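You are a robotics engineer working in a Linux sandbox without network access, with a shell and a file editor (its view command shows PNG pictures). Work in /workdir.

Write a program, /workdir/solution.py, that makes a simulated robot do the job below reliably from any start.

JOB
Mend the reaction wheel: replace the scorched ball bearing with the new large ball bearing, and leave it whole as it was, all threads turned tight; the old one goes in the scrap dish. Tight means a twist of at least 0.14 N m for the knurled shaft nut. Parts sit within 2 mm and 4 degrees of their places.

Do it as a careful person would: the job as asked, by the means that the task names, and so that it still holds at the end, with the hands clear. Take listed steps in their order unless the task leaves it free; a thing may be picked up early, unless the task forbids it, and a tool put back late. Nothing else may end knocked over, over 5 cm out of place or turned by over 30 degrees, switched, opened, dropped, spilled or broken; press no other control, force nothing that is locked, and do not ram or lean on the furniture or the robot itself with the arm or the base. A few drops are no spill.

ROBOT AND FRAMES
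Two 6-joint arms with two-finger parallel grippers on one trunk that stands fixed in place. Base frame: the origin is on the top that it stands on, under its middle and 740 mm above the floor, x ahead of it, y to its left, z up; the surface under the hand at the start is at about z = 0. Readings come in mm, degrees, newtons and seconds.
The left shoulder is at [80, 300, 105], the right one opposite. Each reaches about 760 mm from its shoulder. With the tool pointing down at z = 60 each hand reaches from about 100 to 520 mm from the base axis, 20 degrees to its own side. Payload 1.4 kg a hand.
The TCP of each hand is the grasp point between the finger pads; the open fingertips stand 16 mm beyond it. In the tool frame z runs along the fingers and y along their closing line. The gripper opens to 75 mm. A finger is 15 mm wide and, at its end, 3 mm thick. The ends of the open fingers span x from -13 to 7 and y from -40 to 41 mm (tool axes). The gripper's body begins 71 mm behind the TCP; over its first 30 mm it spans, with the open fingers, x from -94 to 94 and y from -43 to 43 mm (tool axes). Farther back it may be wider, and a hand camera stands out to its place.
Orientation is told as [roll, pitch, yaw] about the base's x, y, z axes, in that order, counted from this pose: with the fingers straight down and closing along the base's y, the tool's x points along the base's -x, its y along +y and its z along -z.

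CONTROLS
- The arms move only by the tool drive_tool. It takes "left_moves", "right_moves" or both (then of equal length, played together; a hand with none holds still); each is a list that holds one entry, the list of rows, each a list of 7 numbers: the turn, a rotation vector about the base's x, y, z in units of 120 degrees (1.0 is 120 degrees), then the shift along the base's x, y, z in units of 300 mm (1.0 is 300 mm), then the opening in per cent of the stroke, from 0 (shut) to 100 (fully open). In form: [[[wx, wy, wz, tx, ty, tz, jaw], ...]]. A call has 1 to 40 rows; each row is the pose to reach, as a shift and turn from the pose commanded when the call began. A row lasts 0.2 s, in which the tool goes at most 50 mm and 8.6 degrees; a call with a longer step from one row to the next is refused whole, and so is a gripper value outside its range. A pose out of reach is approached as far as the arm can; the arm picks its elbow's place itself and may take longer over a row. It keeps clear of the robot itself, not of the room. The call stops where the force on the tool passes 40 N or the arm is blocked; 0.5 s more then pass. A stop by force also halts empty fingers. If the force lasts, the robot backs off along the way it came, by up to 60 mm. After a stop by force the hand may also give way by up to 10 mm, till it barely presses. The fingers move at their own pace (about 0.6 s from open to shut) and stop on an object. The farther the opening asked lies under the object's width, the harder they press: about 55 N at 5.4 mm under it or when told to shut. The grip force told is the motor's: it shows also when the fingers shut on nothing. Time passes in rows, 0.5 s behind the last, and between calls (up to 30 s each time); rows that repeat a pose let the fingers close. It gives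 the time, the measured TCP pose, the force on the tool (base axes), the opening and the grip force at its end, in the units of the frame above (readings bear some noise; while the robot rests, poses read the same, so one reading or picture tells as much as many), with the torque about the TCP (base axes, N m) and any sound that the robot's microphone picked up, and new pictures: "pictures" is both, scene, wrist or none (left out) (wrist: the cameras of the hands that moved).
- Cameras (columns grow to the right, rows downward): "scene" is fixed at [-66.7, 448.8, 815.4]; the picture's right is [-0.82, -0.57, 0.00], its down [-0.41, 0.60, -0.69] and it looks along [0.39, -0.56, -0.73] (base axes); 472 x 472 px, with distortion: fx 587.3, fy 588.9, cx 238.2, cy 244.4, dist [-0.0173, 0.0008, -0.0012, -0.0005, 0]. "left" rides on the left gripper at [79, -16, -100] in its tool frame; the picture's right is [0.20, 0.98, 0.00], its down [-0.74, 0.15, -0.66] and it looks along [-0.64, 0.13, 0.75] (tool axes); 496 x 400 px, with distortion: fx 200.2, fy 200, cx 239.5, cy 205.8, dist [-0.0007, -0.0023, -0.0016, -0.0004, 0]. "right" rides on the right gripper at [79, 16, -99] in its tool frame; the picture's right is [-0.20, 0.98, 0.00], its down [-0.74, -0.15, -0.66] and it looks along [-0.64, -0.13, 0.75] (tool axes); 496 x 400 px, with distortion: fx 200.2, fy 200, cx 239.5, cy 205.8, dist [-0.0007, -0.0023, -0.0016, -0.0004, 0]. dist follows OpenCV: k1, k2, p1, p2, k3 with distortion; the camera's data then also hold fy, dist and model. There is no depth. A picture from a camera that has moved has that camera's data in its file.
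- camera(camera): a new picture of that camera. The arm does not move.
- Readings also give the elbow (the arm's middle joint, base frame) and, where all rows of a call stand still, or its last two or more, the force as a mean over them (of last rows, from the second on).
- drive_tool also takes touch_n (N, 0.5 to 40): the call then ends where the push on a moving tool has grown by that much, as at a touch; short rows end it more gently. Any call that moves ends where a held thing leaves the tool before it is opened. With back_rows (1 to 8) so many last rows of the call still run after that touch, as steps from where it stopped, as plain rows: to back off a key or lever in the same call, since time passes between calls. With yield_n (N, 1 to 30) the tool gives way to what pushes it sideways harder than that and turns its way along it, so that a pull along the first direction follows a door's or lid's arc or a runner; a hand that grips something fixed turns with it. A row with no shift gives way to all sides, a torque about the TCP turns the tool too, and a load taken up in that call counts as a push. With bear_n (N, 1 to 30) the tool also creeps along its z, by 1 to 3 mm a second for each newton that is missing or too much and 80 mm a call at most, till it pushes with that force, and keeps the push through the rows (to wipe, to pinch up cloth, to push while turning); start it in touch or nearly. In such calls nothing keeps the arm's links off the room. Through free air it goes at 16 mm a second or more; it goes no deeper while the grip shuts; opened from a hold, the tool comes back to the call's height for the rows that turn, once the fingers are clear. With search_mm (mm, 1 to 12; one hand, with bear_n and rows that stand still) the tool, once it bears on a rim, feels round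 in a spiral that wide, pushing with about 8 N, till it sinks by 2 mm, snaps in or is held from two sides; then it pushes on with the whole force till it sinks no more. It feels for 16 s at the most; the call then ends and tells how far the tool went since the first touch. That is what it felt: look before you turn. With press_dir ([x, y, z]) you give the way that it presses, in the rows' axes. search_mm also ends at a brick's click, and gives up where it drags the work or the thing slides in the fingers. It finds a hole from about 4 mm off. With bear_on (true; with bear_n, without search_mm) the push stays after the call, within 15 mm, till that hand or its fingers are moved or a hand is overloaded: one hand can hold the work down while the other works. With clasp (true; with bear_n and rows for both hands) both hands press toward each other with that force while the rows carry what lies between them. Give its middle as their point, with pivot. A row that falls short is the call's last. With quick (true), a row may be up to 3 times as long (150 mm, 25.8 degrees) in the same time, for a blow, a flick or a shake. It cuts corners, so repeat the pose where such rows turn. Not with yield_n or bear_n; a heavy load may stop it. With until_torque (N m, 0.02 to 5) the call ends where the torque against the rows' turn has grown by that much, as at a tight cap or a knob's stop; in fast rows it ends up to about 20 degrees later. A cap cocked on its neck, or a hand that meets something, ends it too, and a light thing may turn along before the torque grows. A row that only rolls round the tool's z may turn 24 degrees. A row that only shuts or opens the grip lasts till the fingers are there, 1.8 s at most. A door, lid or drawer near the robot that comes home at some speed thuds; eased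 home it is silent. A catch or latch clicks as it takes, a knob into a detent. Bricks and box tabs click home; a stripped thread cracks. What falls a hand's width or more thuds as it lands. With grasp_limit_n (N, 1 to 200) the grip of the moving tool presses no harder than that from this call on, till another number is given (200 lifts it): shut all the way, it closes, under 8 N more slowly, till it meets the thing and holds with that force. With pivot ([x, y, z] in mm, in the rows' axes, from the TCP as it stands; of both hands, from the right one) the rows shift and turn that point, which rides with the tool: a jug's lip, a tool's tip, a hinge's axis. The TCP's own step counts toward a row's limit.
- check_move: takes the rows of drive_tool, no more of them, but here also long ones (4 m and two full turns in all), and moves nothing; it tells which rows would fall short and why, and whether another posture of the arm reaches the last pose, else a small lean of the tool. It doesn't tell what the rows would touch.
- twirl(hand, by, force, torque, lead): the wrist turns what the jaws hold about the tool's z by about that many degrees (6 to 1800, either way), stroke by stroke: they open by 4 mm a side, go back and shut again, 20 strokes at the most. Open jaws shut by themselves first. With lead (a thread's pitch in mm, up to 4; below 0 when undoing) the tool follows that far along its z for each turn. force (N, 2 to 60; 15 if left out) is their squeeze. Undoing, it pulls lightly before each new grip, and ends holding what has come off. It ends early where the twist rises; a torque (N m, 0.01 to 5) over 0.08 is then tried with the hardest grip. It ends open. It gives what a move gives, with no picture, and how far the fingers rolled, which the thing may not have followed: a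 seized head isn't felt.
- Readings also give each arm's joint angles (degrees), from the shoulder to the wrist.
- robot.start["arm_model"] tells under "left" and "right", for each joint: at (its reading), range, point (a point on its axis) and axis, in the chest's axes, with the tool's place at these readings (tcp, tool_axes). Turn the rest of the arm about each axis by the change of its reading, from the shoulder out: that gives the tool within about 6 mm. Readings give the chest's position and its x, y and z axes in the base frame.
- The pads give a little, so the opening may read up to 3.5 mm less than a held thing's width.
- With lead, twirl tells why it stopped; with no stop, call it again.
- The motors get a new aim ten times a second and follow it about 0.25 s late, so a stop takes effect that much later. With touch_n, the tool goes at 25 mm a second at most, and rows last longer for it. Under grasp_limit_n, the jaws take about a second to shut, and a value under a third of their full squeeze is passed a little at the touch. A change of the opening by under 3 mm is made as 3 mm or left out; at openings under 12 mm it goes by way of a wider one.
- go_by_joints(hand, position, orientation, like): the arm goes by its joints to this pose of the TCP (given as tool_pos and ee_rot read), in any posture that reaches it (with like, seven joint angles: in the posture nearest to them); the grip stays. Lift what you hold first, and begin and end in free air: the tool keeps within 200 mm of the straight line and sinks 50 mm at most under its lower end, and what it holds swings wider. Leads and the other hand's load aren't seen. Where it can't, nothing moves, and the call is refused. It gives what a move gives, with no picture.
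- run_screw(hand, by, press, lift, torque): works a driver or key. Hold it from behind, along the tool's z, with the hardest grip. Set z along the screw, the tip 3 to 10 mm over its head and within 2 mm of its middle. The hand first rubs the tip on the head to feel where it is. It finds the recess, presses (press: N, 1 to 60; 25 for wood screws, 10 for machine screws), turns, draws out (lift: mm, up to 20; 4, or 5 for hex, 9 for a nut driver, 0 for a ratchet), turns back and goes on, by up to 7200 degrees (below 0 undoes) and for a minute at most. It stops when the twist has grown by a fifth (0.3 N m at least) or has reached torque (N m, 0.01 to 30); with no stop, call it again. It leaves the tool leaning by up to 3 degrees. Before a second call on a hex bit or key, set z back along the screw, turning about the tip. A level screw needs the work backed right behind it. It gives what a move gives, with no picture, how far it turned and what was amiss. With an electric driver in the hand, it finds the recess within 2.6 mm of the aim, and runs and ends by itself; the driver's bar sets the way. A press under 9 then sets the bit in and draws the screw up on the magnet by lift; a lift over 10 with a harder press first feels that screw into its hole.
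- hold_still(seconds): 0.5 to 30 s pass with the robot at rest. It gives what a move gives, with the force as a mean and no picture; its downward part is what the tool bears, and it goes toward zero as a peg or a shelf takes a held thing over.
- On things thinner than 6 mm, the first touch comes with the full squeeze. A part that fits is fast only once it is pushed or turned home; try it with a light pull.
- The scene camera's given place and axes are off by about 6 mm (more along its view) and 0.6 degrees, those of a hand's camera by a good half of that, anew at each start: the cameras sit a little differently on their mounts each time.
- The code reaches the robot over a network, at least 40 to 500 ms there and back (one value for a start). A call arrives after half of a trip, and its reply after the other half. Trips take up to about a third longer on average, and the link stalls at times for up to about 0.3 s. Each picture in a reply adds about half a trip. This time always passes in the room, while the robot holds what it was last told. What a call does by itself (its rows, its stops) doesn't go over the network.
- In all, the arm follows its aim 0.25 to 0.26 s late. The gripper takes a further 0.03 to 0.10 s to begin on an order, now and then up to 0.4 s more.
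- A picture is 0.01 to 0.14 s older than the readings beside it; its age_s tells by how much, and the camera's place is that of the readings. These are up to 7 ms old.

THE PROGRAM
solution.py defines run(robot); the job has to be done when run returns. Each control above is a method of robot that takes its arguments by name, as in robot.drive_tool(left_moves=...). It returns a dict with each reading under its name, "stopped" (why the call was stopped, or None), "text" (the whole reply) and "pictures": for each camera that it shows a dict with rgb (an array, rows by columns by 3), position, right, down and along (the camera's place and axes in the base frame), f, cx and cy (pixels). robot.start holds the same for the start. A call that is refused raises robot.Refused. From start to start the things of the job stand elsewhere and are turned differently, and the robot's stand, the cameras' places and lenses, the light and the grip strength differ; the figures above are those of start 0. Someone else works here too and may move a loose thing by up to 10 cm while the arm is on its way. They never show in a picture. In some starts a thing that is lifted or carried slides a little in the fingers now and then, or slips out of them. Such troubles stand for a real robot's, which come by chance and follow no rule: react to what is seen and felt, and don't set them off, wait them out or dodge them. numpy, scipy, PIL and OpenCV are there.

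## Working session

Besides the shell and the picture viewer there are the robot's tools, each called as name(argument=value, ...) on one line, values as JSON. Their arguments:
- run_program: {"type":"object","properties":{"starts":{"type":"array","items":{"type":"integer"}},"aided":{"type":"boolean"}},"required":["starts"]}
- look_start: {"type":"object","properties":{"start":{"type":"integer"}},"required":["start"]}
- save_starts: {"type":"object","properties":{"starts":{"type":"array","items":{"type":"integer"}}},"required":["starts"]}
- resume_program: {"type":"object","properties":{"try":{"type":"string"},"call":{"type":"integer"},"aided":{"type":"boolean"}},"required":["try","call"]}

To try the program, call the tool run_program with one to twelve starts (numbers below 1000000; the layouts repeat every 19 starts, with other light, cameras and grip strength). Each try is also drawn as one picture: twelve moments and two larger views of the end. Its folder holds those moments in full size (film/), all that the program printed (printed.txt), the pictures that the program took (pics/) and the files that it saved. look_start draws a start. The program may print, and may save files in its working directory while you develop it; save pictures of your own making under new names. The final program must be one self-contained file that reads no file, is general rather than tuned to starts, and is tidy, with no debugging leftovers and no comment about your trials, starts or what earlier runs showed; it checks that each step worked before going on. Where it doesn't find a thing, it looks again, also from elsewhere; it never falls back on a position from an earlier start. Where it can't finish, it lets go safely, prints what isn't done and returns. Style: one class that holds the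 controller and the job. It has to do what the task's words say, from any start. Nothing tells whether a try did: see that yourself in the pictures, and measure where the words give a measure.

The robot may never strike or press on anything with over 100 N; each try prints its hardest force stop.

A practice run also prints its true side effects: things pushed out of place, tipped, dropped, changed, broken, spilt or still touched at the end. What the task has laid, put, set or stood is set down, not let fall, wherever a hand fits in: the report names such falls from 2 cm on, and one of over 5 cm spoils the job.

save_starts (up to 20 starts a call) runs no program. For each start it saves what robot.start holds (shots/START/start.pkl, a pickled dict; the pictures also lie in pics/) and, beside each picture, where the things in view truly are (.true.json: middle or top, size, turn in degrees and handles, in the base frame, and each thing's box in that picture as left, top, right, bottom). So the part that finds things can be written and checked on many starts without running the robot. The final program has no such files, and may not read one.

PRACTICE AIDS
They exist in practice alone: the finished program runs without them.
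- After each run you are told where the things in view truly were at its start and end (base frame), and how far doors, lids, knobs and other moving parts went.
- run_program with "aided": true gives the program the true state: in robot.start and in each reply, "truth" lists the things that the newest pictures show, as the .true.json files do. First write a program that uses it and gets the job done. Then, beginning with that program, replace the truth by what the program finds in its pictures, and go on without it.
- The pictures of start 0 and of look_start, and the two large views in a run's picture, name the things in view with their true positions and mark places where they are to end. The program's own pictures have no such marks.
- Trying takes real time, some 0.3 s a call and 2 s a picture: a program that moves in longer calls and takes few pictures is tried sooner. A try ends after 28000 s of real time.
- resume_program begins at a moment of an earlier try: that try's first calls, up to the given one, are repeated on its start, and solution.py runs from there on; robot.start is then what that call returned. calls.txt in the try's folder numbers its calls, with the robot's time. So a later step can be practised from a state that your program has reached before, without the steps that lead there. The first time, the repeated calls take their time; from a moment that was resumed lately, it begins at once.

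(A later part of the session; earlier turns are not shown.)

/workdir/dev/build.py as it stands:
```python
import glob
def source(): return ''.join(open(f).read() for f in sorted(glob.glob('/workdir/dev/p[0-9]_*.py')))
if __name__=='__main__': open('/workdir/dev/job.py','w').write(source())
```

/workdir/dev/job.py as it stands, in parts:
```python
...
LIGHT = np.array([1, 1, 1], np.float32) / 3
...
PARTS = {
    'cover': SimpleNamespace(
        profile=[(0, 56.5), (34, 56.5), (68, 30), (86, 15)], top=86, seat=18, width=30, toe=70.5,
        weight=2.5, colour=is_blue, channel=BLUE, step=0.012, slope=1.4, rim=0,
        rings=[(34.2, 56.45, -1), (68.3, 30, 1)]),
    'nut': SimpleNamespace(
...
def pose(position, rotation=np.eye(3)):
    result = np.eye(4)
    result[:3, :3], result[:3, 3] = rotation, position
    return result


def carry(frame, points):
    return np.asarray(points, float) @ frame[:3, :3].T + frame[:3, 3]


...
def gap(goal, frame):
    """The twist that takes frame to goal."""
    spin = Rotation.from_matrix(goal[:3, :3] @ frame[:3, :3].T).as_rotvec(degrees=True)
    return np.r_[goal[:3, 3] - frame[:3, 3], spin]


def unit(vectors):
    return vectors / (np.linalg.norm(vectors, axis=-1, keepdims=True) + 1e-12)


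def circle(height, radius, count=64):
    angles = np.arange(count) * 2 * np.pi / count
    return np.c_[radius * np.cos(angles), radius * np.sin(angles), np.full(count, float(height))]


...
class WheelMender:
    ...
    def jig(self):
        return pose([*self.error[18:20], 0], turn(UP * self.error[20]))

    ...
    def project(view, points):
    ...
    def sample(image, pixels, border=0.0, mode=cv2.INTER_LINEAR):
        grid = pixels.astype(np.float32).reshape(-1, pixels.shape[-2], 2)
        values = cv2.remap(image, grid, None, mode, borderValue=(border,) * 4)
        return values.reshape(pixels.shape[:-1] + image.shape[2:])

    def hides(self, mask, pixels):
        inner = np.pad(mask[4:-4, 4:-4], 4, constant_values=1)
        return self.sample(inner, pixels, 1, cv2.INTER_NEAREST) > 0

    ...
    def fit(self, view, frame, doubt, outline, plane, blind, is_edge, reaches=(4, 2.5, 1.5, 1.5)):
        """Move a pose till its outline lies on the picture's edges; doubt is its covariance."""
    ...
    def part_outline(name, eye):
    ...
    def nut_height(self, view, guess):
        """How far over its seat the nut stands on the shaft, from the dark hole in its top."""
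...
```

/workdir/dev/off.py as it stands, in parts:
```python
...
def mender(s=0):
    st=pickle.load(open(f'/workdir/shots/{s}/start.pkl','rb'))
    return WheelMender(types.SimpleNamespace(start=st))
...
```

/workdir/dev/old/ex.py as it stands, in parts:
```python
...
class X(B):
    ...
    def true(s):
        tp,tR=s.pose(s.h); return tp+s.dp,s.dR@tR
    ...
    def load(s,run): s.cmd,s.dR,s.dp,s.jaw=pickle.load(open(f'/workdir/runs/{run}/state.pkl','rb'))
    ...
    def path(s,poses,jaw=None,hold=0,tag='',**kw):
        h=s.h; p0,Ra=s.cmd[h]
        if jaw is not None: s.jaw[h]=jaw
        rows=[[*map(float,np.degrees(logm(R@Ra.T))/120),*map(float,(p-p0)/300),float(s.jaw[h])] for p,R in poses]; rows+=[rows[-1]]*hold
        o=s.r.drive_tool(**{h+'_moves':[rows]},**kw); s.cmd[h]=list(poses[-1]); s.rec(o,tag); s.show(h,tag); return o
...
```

View /tmp/a.png

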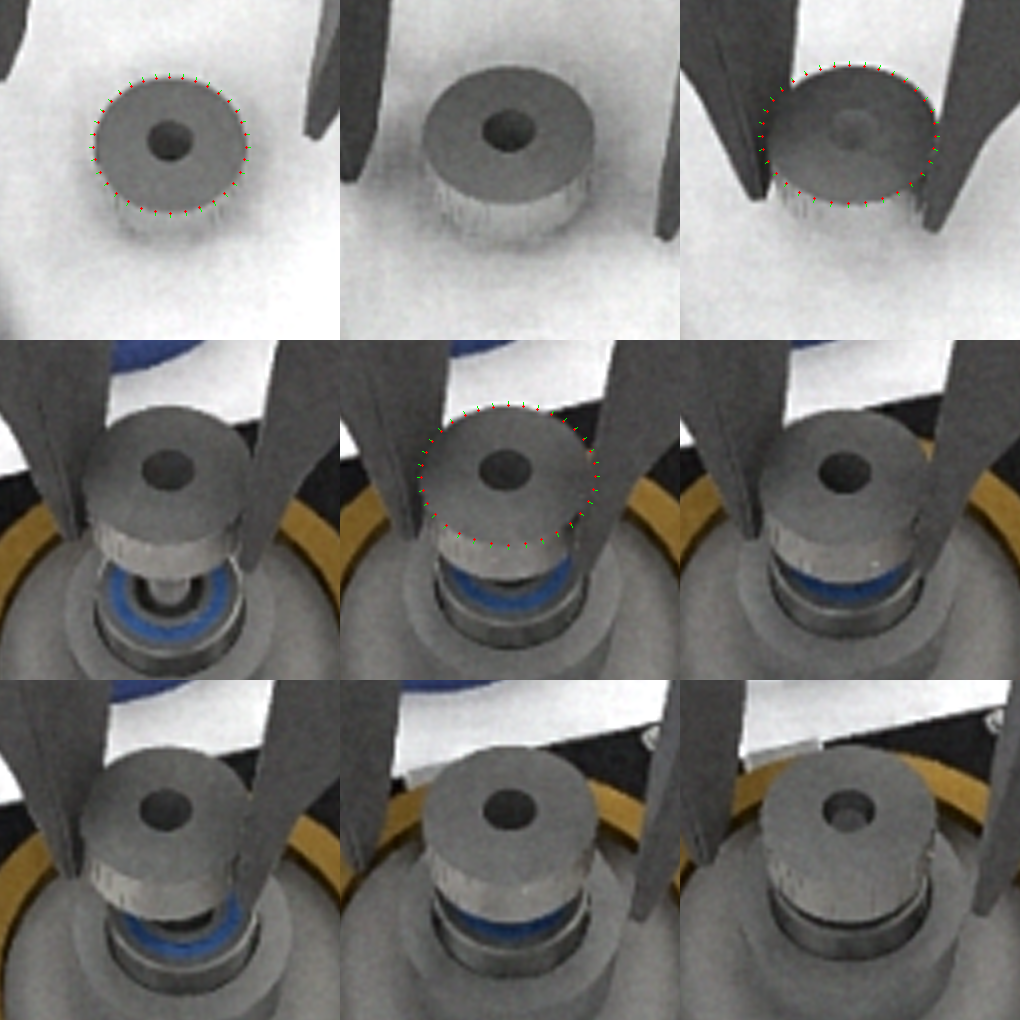

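```bash
cd /workdir; cat > /tmp/t1.py <<'E'
import sys; sys.path.insert(0,'/workdir/dev')
from off import *
m=mender(0); c=pickle.load(open('runs/015_start0/ck_197.pkl','rb')); m.__dict__.update(c)
V=pickle.load(open('runs/015_start0/views.pkl','rb'))
def radii(v,T,h,r,plane,side,reach=3):
    P=carry(T,circle(h,r,36)); out=[]
    for k,p in enumerate(P):
        d=unit(p-carry(T,[0,0,h])); ss=np.arange(-2.5,2.51,.1)
        px=m.project(v,p+ss[:,None]*d); val=m.sample(plane,px[None],mode=cv2.INTER_CUBIC)[0]
        g=side*ndimage.gaussian_filter1d(val,3,order=1); i=g[5:-5].argmax()+5
        out.append((ss[i],g[i],m.hides(v.blind,px[25][None,None])[0,0]))
    return np.array(out)
for v in V:
    v.image=v.image.astype(np.float32)
    if v.n in (165,171,175,183,190,196,384):
        m.error[18:]=[*v.jig[:2,3],gap(v.jig,np.eye(4))[5]]
        h=m.nut_height(v,{165:7,171:6,175:5.3,183:3.6,190:2.2,196:.6,384:0}[v.n])
        T=v.jig@pose([0,0,65+h]); o=radii(v,T,14,14,v.image@LIGHT,1)
        print(v.n,round(h,2),' '.join('%4.1f'%a if g>.0012 and not b else '  . ' for a,g,b in o))
    if v.n in (137,139):
        for z in (0,2.5):
            PARTS['nut'].rings=[(14,14,1),(14,4.4,1)]
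            r=m.fit(v,v.jig@pose([-116,9.4,z]),np.diag([9,9,1e-4 if z==0 else 9,1e-3,1e-3,1e-3]),lambda e:m.part_outline('nut',e),v.image@LIGHT,v.blind,lambda a,b:b-a>.03)
            print(v.n,carry(np.linalg.inv(v.jig),r.pose[:3,3]),r.count,r.share,radii(v,r.pose,14,14,v.image@LIGHT,1)[:,0].mean(),radii(v,r.pose,14,4.4,v.image@LIGHT,1)[:,0].mean())
E
python3 /tmp/t1.py; grep -A3 -e "^ 137" -e "^ 139" -e "^ 141" -e "^ 142" runs/015_start0/printed.txt | grep reg
cat > /tmp/t2.py <<'E'
import json,numpy as np
np.set_printoptions(precision=2,suppress=True,linewidth=220,sign=' ',floatmode='fixed')
for l in open('/workdir/runs/015_start0/joints.txt'):
    d={k:np.array(v) for k,v in json.loads(l).items()}
    if d['free'] and d['n']<200:
        print(d['n'],'%.1f'%d['dt'],'want',np.clip(d['want']-d['q0'],-9,9),'lead',d['a1']-d['m1'],'miss',d['want']-d['q1'])
E
python3 /tmp/t2.py
```

```text
137 [-116.68    8.11    0.  ] 52 0.896551724137931 0.33611111111111364 0.0027777777777800005
137 [-116.09    9.28    2.36] 58 1.0 0.08333333333333563 -0.06944444444444228
139 [-116.83    7.59    0.  ] 46 0.7931034482758621 0.44722222222222485 0.08055555555555785
139 [-116.      9.3     2.53] 55 0.9482758620689655 0.09722222222222453 -0.024999999999997802
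165 6.77  0.4 -1.7 -1.1 -1.1   .   1.5  0.3  0.0  0.1  0.0  0.0 -0.2  0.5  0.0  0.4  1.9   .   0.7   .    .   0.5 -0.3 -0.3  1.3  0.0  0.3  0.7  0.1  0.0  1.2 -1.0  1.9 -1.1 -1.9  1.0  0.1
171 5.99  0.1  0.1   .  -1.4 -1.3 -1.4  1.3  0.2  0.2  0.2  0.3  1.1  2.0  0.1  1.6   .    .   1.5   .  -2.0 -0.1 -0.1  0.2  0.0  0.1 -0.2  0.3 -0.8  1.3 -0.1   .   1.8 -1.5 -1.0  1.8  0.1
175 5.34  0.1  0.4   .  -1.4 -1.5   .   1.9  0.6 -0.2  0.0  0.6  1.6 -0.2  0.7  2.0   .    .   1.8   .  -0.7 -0.2  0.1 -0.1  0.2 -0.7  0.3  0.4  0.2 -1.1  2.0 -1.3  1.9   .    .   1.8  0.1
183 3.65  0.2  0.1  0.1 -1.2 -1.1   .  -1.9  1.6  1.1  1.0  1.8  2.0  0.0  1.9   .    .    .    .    .  -0.8   .   0.0  0.1  0.0 -0.2  0.2  0.2 -0.5 -1.5 -0.3  1.3  1.7  0.8   .  -1.2  0.7
190 2.18  0.3  0.1  0.4 -0.3   .    .  -1.9  1.9  1.4  1.4  2.0  0.2  0.8  2.0   .    .   1.1 -1.2 -1.9 -2.0 -0.5  0.2  0.2  0.1   .   1.6   .  -0.1 -1.2  2.0   .   1.5  0.8   .    .   1.6
196 0.58  0.5  0.2  0.2  0.3   .    .    .   1.9  2.0  1.8  0.2  1.2  1.9   .    .    .   2.0 -1.4   .  -0.6 -0.7  0.0  0.0  0.3  1.9   .    .  -0.9   .   1.9 -1.2  0.9  0.9  1.8   .   2.0
384 0.01  0.4  0.1  0.3  0.3  0.0   .    .  -1.6  2.0  2.0  0.4  1.5  2.0   .  -1.5  1.0 -1.3   .   1.7   .  -0.1 -0.2 -0.2  0.2 -0.4  0.4  0.4 -0.3  0.0  0.1   .   1.8  1.0   .    .   2.0
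     reg True [-0.07 1.36 -1.39 0.42 0.60 -0.02]
     reg True [-0.12 -0.26 0.15 0.01 0.48 -0.44]
     reg True [0.49 0.18 -0.17 -0.05 0.18 0.28]
     reg True [-0.13 -0.94 1.45 -0.18 -1.21 0.10]
     reg True [-0.08 2.44 0.18 -0.42 0.06 0.33]
137 6.0 want [ 9.00 -9.00  9.00 -9.00  0.48 -9.00] lead [ 0.03  0.71  0.38 -0.33  0.51 -0.58] miss [-0.29 -0.31 -0.05  0.35 -0.00 -0.08]
138 1.4 want [ 0.09 -0.95  2.53 -2.14  0.49  0.40] lead [ 0.19 -0.92  0.55 -0.47  0.48  0.16] miss [ 0.06 -0.67  0.15 -0.04  0.07 -0.12]
139 1.6 want [ 0.06  1.15  3.37 -5.08  0.07 -0.12] lead [ 0.23  0.56  0.47 -0.55  0.29 -0.41] miss [ 0.06 -0.13 -0.03 -0.09 -0.16 -0.12]
141 1.1 want [ 0.04 -1.54 -2.41  3.84  0.12  0.47] lead [ 0.09 -0.43 -0.83  0.18  0.27  0.31] miss [-0.12  0.34 -0.14 -0.13 -0.17  0.15]
142 5.8 want [-9.00  9.00 -9.00  9.00 -0.25  9.00] lead [-0.38  0.57 -0.82  0.39 -0.56  0.37] miss [ 0.08  0.01 -0.03  0.12 -0.13  0.09]
143 2.8 want [-8.73 -9.00  9.00 -2.83 -1.63  9.00] lead [ 0.55 -0.84  0.52 -0.44 -0.40  0.66] miss [ 0.11 -0.28  0.18  0.14  0.05  0.30]
144 1.5 want [ 0.64  0.49  0.05 -0.05  0.34  0.52] lead [ 0.64  0.68  0.37 -0.50  0.38  0.79] miss [ 0.42  0.17 -0.11 -0.02  0.31  0.23]
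145 1.4 want [ 0.29  0.25  0.48 -0.61  0.33  0.34] lead [ 0.46  0.28  0.49 -0.60  0.08  0.45] miss [-0.05 -0.35  0.09 -0.11 -0.21 -0.27]
146 1.4 want [-0.11 -0.18  0.54 -0.68 -0.22 -0.34] lead [-0.06 -0.89  0.65 -0.60 -0.24  0.03] miss [ 0.25 -0.10  0.18 -0.03  0.15  0.29]
148 1.7 want [ 0.04 -0.20 -2.38  2.89  0.14 -0.32] lead [ 0.50 -0.86 -0.31  0.61  0.42 -0.47] miss [-0.02 -0.01  0.44  0.40  0.14 -0.32]
149 1.4 want [ 0.05 -0.05  0.69  0.24  0.17 -0.15] lead [ 0.32 -0.68  0.99 -0.21  0.26 -0.20] miss [-0.19  0.18  0.31 -0.70 -0.01  0.08]
150 1.4 want [-0.23  0.53  0.70 -1.24  0.07  0.19] lead [-0.17  0.73  0.53 -0.58  0.31  0.57] miss [ 0.01  0.32 -0.36  0.05  0.05  0.02]
151 1.4 want [ 0.02  0.45  0.23 -0.70  0.06 -0.09] lead [ 0.02  0.46  0.88 -1.20  0.38  0.07] miss [ 0.06 -0.16  0.24 -0.61  0.06  0.17]
153 1.7 want [ 0.02  0.09 -1.87  1.70  0.04  0.14] lead [ 0.21  0.20 -0.32 -0.18  0.34  0.45] miss [-0.17 -0.32  0.09 -0.14 -0.01 -0.11]
154 1.5 want [-0.08 -0.12  0.28 -0.36  0.08 -0.08] lead [-0.15 -0.68  0.58 -0.66  0.45 -0.30] miss [-0.05  0.08 -0.24  0.37  0.08 -0.08]
155 1.3 want [-0.11  0.06  0.50 -0.45  0.05 -0.01] lead [-0.26 -0.18  0.64 -0.86  0.32 -0.36] miss [-0.05 -0.04 -0.01 -0.08 -0.08 -0.01]
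156 1.4 want [-0.05  0.06  0.32 -0.54 -0.10  0.04] lead [-0.18  0.40  0.73 -0.91 -0.29  0.12] miss [ 0.06  0.09  0.08 -0.08 -0.05  0.04]
158 1.6 want [ 0.04 -0.42 -2.14  2.70  0.11 -0.02] lead [ 0.26 -0.68 -1.73  1.21  0.18  0.12] miss [-0.00  0.01 -1.35  1.31 -0.15 -0.16]
159 1.4 want [-0.08 -0.09 -1.04  1.18 -0.19 -0.17] lead [-0.29 -0.81 -0.65  0.39 -0.49 -0.46] miss [-0.08 -0.12  0.15  0.06 -0.19 -0.17]
160 1.5 want [ 0.02  0.03  0.57 -0.78 -0.01  0.07] lead [-0.02 -0.35  0.35 -0.25 -0.14  0.37] miss [ 0.02  0.06 -0.27  0.50  0.30  0.07]
161 1.5 want [ 0.11  0.21  0.24 -0.13  0.20  0.01] lead [ 0.30  0.48  0.27 -0.34  0.18  0.23] miss [ 0.04  0.13 -0.16  0.06 -0.06 -0.07]
165 4.5 want [-9.00  0.28  0.14  0.22 -0.72  9.00] lead [ 0.14 -0.67  0.47 -0.45 -0.19  0.22] miss [-0.15 -0.03  0.06 -0.14 -0.07 -0.22]
166 1.4 want [-0.23 -0.07 -0.26  0.15 -0.10 -0.36] lead [-0.25 -0.67 -0.62  0.08 -0.09 -0.18] miss [-0.03 -0.01  0.05 -0.42  0.06  0.24]
167 1.3 want [-0.10  0.03  0.00 -0.37  0.04  0.30] lead [-0.21 -0.15 -0.54 -0.29  0.03  0.46] miss [ 0.03  0.14  0.02  0.20  0.04  0.12]
171 4.4 want [-9.00 -0.33  0.73 -0.68 -0.77  9.00] lead [ 0.11 -0.96  0.86 -0.64 -0.33  0.72] miss [-0.08 -0.30  0.40 -0.29 -0.08  0.29]
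175 4.5 want [-9.00 -0.19  0.43 -0.26 -0.49  9.00] lead [ 0.31 -0.76  0.69 -0.62 -0.10  0.59] miss [ 0.13  0.12 -0.05 -0.06  0.06 -0.04]
179 4.4 want [-9.00 -0.20  0.35 -0.23 -0.66  9.00] lead [ 0.28 -0.67  0.81 -0.89 -0.25  0.33] miss [ 0.05  0.12  0.10 -0.29 -0.07 -0.27]
180 1.4 want [ 0.13  0.14  0.08 -0.33 -0.11 -0.29] lead [ 0.45  0.53  0.37 -0.47 -0.01 -0.17] miss [ 0.13  0.01 -0.41  0.33  0.16  0.05]
183 4.4 want [-9.00 -0.25  0.32 -0.17 -0.71  9.00] lead [ 0.41 -0.49  0.26 -0.24 -0.18  0.60] miss [ 0.06  0.21 -0.23  0.33 -0.07  0.17]
184 1.5 want [ 0.14  0.24 -0.33  0.42 -0.14  0.09] lead [ 0.35  0.64 -0.63 -0.01 -0.20  0.56] miss [-0.05  0.07  0.04 -0.26 -0.09  0.02]
187 4.5 want [-9.00 -0.22  0.70 -0.54 -0.87  9.00] lead [ 0.28 -0.86  0.64 -0.53 -0.21  0.41] miss [-0.08 -0.32  0.30 -0.14 -0.04 -0.15]
190 4.6 want [-9.00 -0.09  0.11 -0.04 -0.88  9.00] lead [ 0.29 -0.60  0.48 -0.52 -0.24  0.45] miss [-0.02  0.17 -0.07 -0.03 -0.04 -0.00]
193 4.4 want [-9.00 -0.20  0.54 -0.46 -0.69  9.00] lead [ 0.27 -0.76  0.73 -0.73 -0.23  0.72] miss [-0.02 -0.11  0.23 -0.22 -0.00  0.27]
196 4.5 want [-9.00 -0.20  0.43 -0.26 -0.79  9.00] lead [ 0.27 -0.63  0.45 -0.46 -0.16  0.58] miss [-0.01  0.09 -0.21  0.20  0.06 -0.06]
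```

```bash
cd /workdir; python3 dev/mont.py /tmp/a.png 3 1 flip runs/013_start0/pics/125_left.png runs/013_start0/pics/126_left.png runs/013_start0/pics/129_left.png runs/012_start0/pics/106_left.png runs/012_start0/pics/113_left.png runs/013_start0/pics/123_left.png; cat dev/mont.py | head -20; python3 - <<'E'
import json
for s in range(19):
    d=json.load(open(f'/workdir/shots/{s}/pics/000_scene.true.json'))
    print(s,[(t['name'][:7],[round(x) for x in t['centre'][:2]],t['yaw']) for t in d['things'] if 'centre' in t])
E
```

```text
import sys
from PIL import Image, ImageDraw
# usage: mont.py out cols scale [crop=x0,y0,x1,y1] files...
out,cols,sc=sys.argv[1],int(sys.argv[2]),float(sys.argv[3]); fs=sys.argv[4:]; crop=None; flip=False
if fs[0]=='flip': flip=True; fs=fs[1:]
if fs[0].startswith('crop='): crop=tuple(map(int,fs[0][5:].split(','))); fs=fs[1:]
ims=[]
for f in fs:
    im=Image.open(f).convert('RGB')
    if crop: im=im.crop(crop)
    if flip: im=im.rotate(180)
    im=im.resize((int(im.width*sc),int(im.height*sc)),Image.LANCZOS)
    ImageDraw.Draw(im).text((3,3),'/'.join(f.split('/')[-3:]).replace('/pics','').replace('.png',''),fill=(255,255,0)); ims.append(im)
w=max(i.width for i in ims);h=max(i.height for i in ims)
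W=Image.new('RGB',(w*min(cols,len(ims)),h*((len(ims)+cols-1)//cols)))
for k,i in enumerate(ims): W.paste(i,(w*(k%cols),h*(k//cols)))
W.save(out)
0 [('large b', [182, -40], 69.0), ('wheel c', [270, 80], -90.0), ('scrap d', [320, -210], -90.0), ('leaflet', [584, -38], -91.0)]
1 [('large b', [108, -43], 98.0), ('wheel c', [170, 80], -90.0), ('scrap d', [220, -210], -90.0), ('leaflet', [474, -15], -78.0)]
2 [('large b', [137, -141], -111.0), ('wheel c', [220, 30], -90.0), ('scrap d', [270, -260], -90.0), ('leaflet', [510, -56], -74.0)]
3 [('large b', [280, -59], 163.0), ('wheel c', [270, 80], -90.0), ('scrap d', [320, -210], -90.0), ('leaflet', [489, -29], -88.0)]Traceback (most recent call last):
  File "<stdin>", line 4, in <module>
KeyError: 'yaw'
```

View /tmp/a.png

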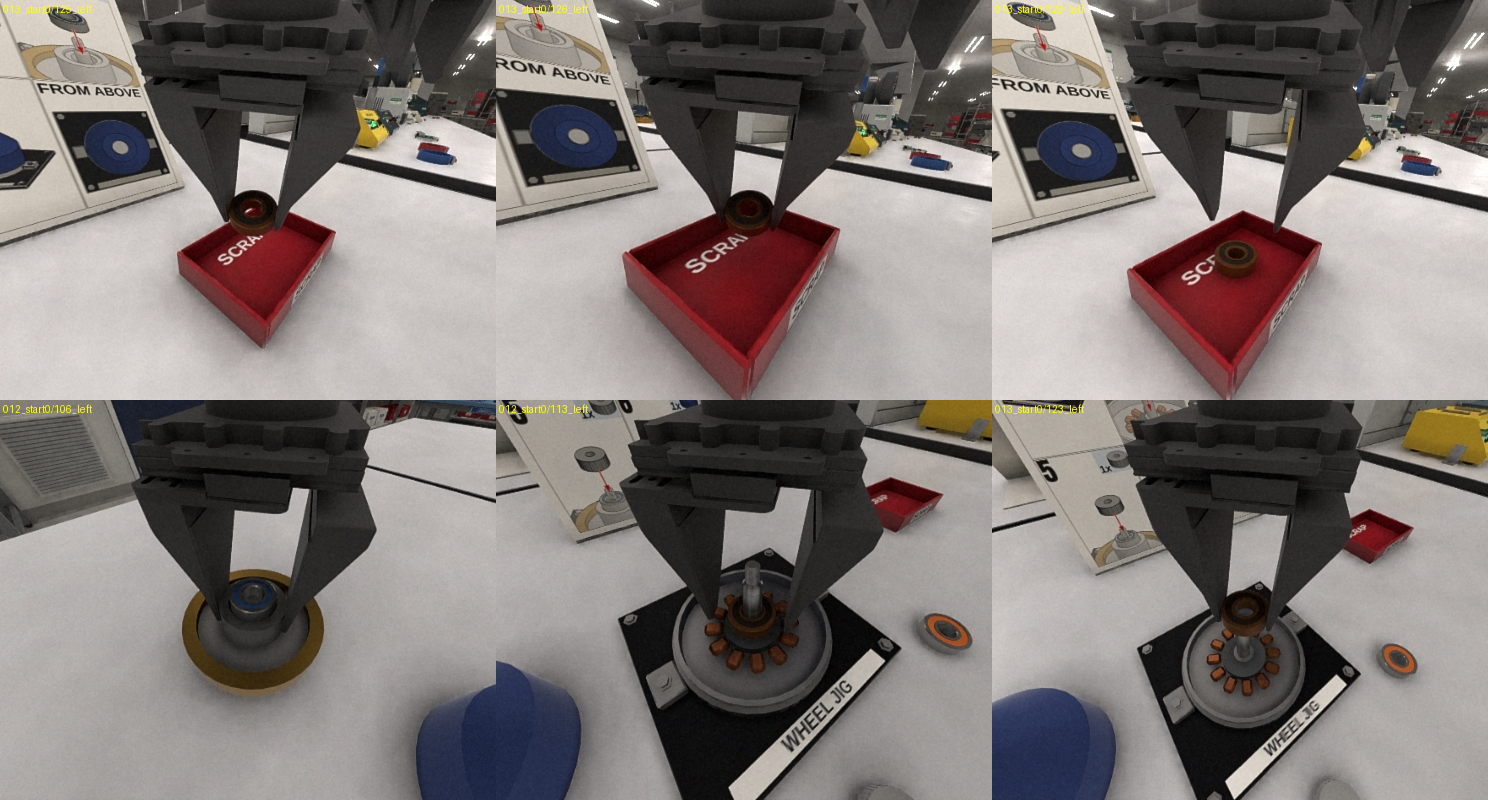

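```bash
cd /workdir; python3 - <<'E'
import json,glob,numpy as np
for s in range(19):
    T={}
    for f in glob.glob(f'/workdir/shots/{s}/pics/*.true.json'):
        for t in json.load(open(f))['things']:
            if 'centre' in t: T[t['name']]=t
    print(s,' | '.join(f"{n[:7]} {[round(x) for x in t['centre'][:2]]} r{np.hypot(t['centre'][0]-60,t['centre'][1]-300):.0f} {t.get('yaw')}" for n,t in sorted(T.items())))
E
python3 dev/mont.py /tmp/a.png 3 1 shots/{1,5,9,12,14,17}/pics/000_scene.png
```

```text
0 large b [182, -40] r361 69.0 | leaflet [584, -38] r624 -91.0 | scrap d [320, -210] r572 -90.0 | wheel c [270, 80] r304 -90.0
1 large b [108, -43] r346 98.0 | leaflet [474, -15] r520 -78.0 | scrap d [220, -210] r535 -90.0 | wheel c [170, 80] r246 -90.0
2 large b [137, -141] r448 -111.0 | leaflet [510, -56] r574 -74.0 | scrap d [270, -260] r598 -90.0 | wheel c [220, 30] r314 -90.0
3 large b [280, -59] r421 163.0 | leaflet [489, -29] r541 -88.0 | scrap d [320, -210] r572 -90.0 | wheel c [270, 80] r304 -90.0
4 large b [53, 124] r176 -17.0 | leaflet [539, 178] r494 -94.0 | metal w [197, -620] r930 -90.0 | scrap d [320, -110] r485 -90.0 | wheel c [270, 180] r242 -90.0 | wrist b [347, -735] r1074 None
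5 large b [99, -89] r391 141.0 | leaflet [539, 74] r530 -80.0 | scrap d [320, -210] r572 -90.0 | wheel c [270, 80] r304 -90.0
6 large b [121, -24] r330 176.0 | leaflet [506, -50] r567 -92.0 | scrap d [320, -210] r572 -90.0 | wheel c [270, 80] r304 -90.0
7 large b [165, -135] r447 97.0 | leaflet [470, -38] r531 -79.0 | scrap d [270, -210] r552 -90.0 | wheel c [220, 80] r272 -90.0
8 large b [361, -66] r474 98.0 | leaflet [539, 156] r500 -91.0 | scrap d [320, -210] r572 -90.0 | wheel c [270, 80] r304 -90.0
9 large b [212, -89] r418 -63.0 | leaflet [395, -40] r477 -84.0 | scrap d [220, -210] r535 -90.0 | wheel c [170, 80] r246 -90.0
10 large b [194, -114] r435 148.0 | leaflet [556, 86] r540 -85.0 | scrap d [292, -178] r531 -87.0 | wheel c [270, 30] r342 -90.0
11 large b [73, 106] r194 106.0 | leaflet [555, 79] r542 -95.0 | scrap d [247, -61] r407 -8.0 | wheel c [270, 180] r242 -90.0
12 large b [78, -52] r352 -161.0 | leaflet [489, 147] r455 -82.0 | scrap d [270, -160] r506 -90.0 | wheel c [220, 130] r233 -90.0
13 large b [89, -87] r388 -97.0 | leaflet [476, 170] r436 -92.0 | scrap d [320, -210] r572 -90.0 | wheel c [270, 80] r304 -90.0
14 large b [86, 70] r231 171.0 | leaflet [438, 131] r414 -93.0 | scrap d [257, -41] r394 -104.0 | wheel c [220, 130] r233 -90.0
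15 large b [326, -56] r444 -127.0 | leaflet [562, 165] r520 -87.0 | scrap d [173, -166] r480 121.0 | wheel c [270, 80] r304 -90.0
16 large b [128, 80] r230 132.0 | leaflet [519, -31] r566 -99.0 | scrap d [291, -94] r457 104.0 | wheel c [270, 80] r304 -90.0
17 large b [129, 48] r261 164.0 | leaflet [550, 29] r560 -103.0 | scrap d [298, -102] r467 81.0 | wheel c [270, 80] r304 -90.0
18 large b [126, 196] r123 -130.0 | leaflet [512, 130] r483 -78.0 | scrap d [276, -7] r375 2.0 | wheel c [270, 180] r242 -90.0
```

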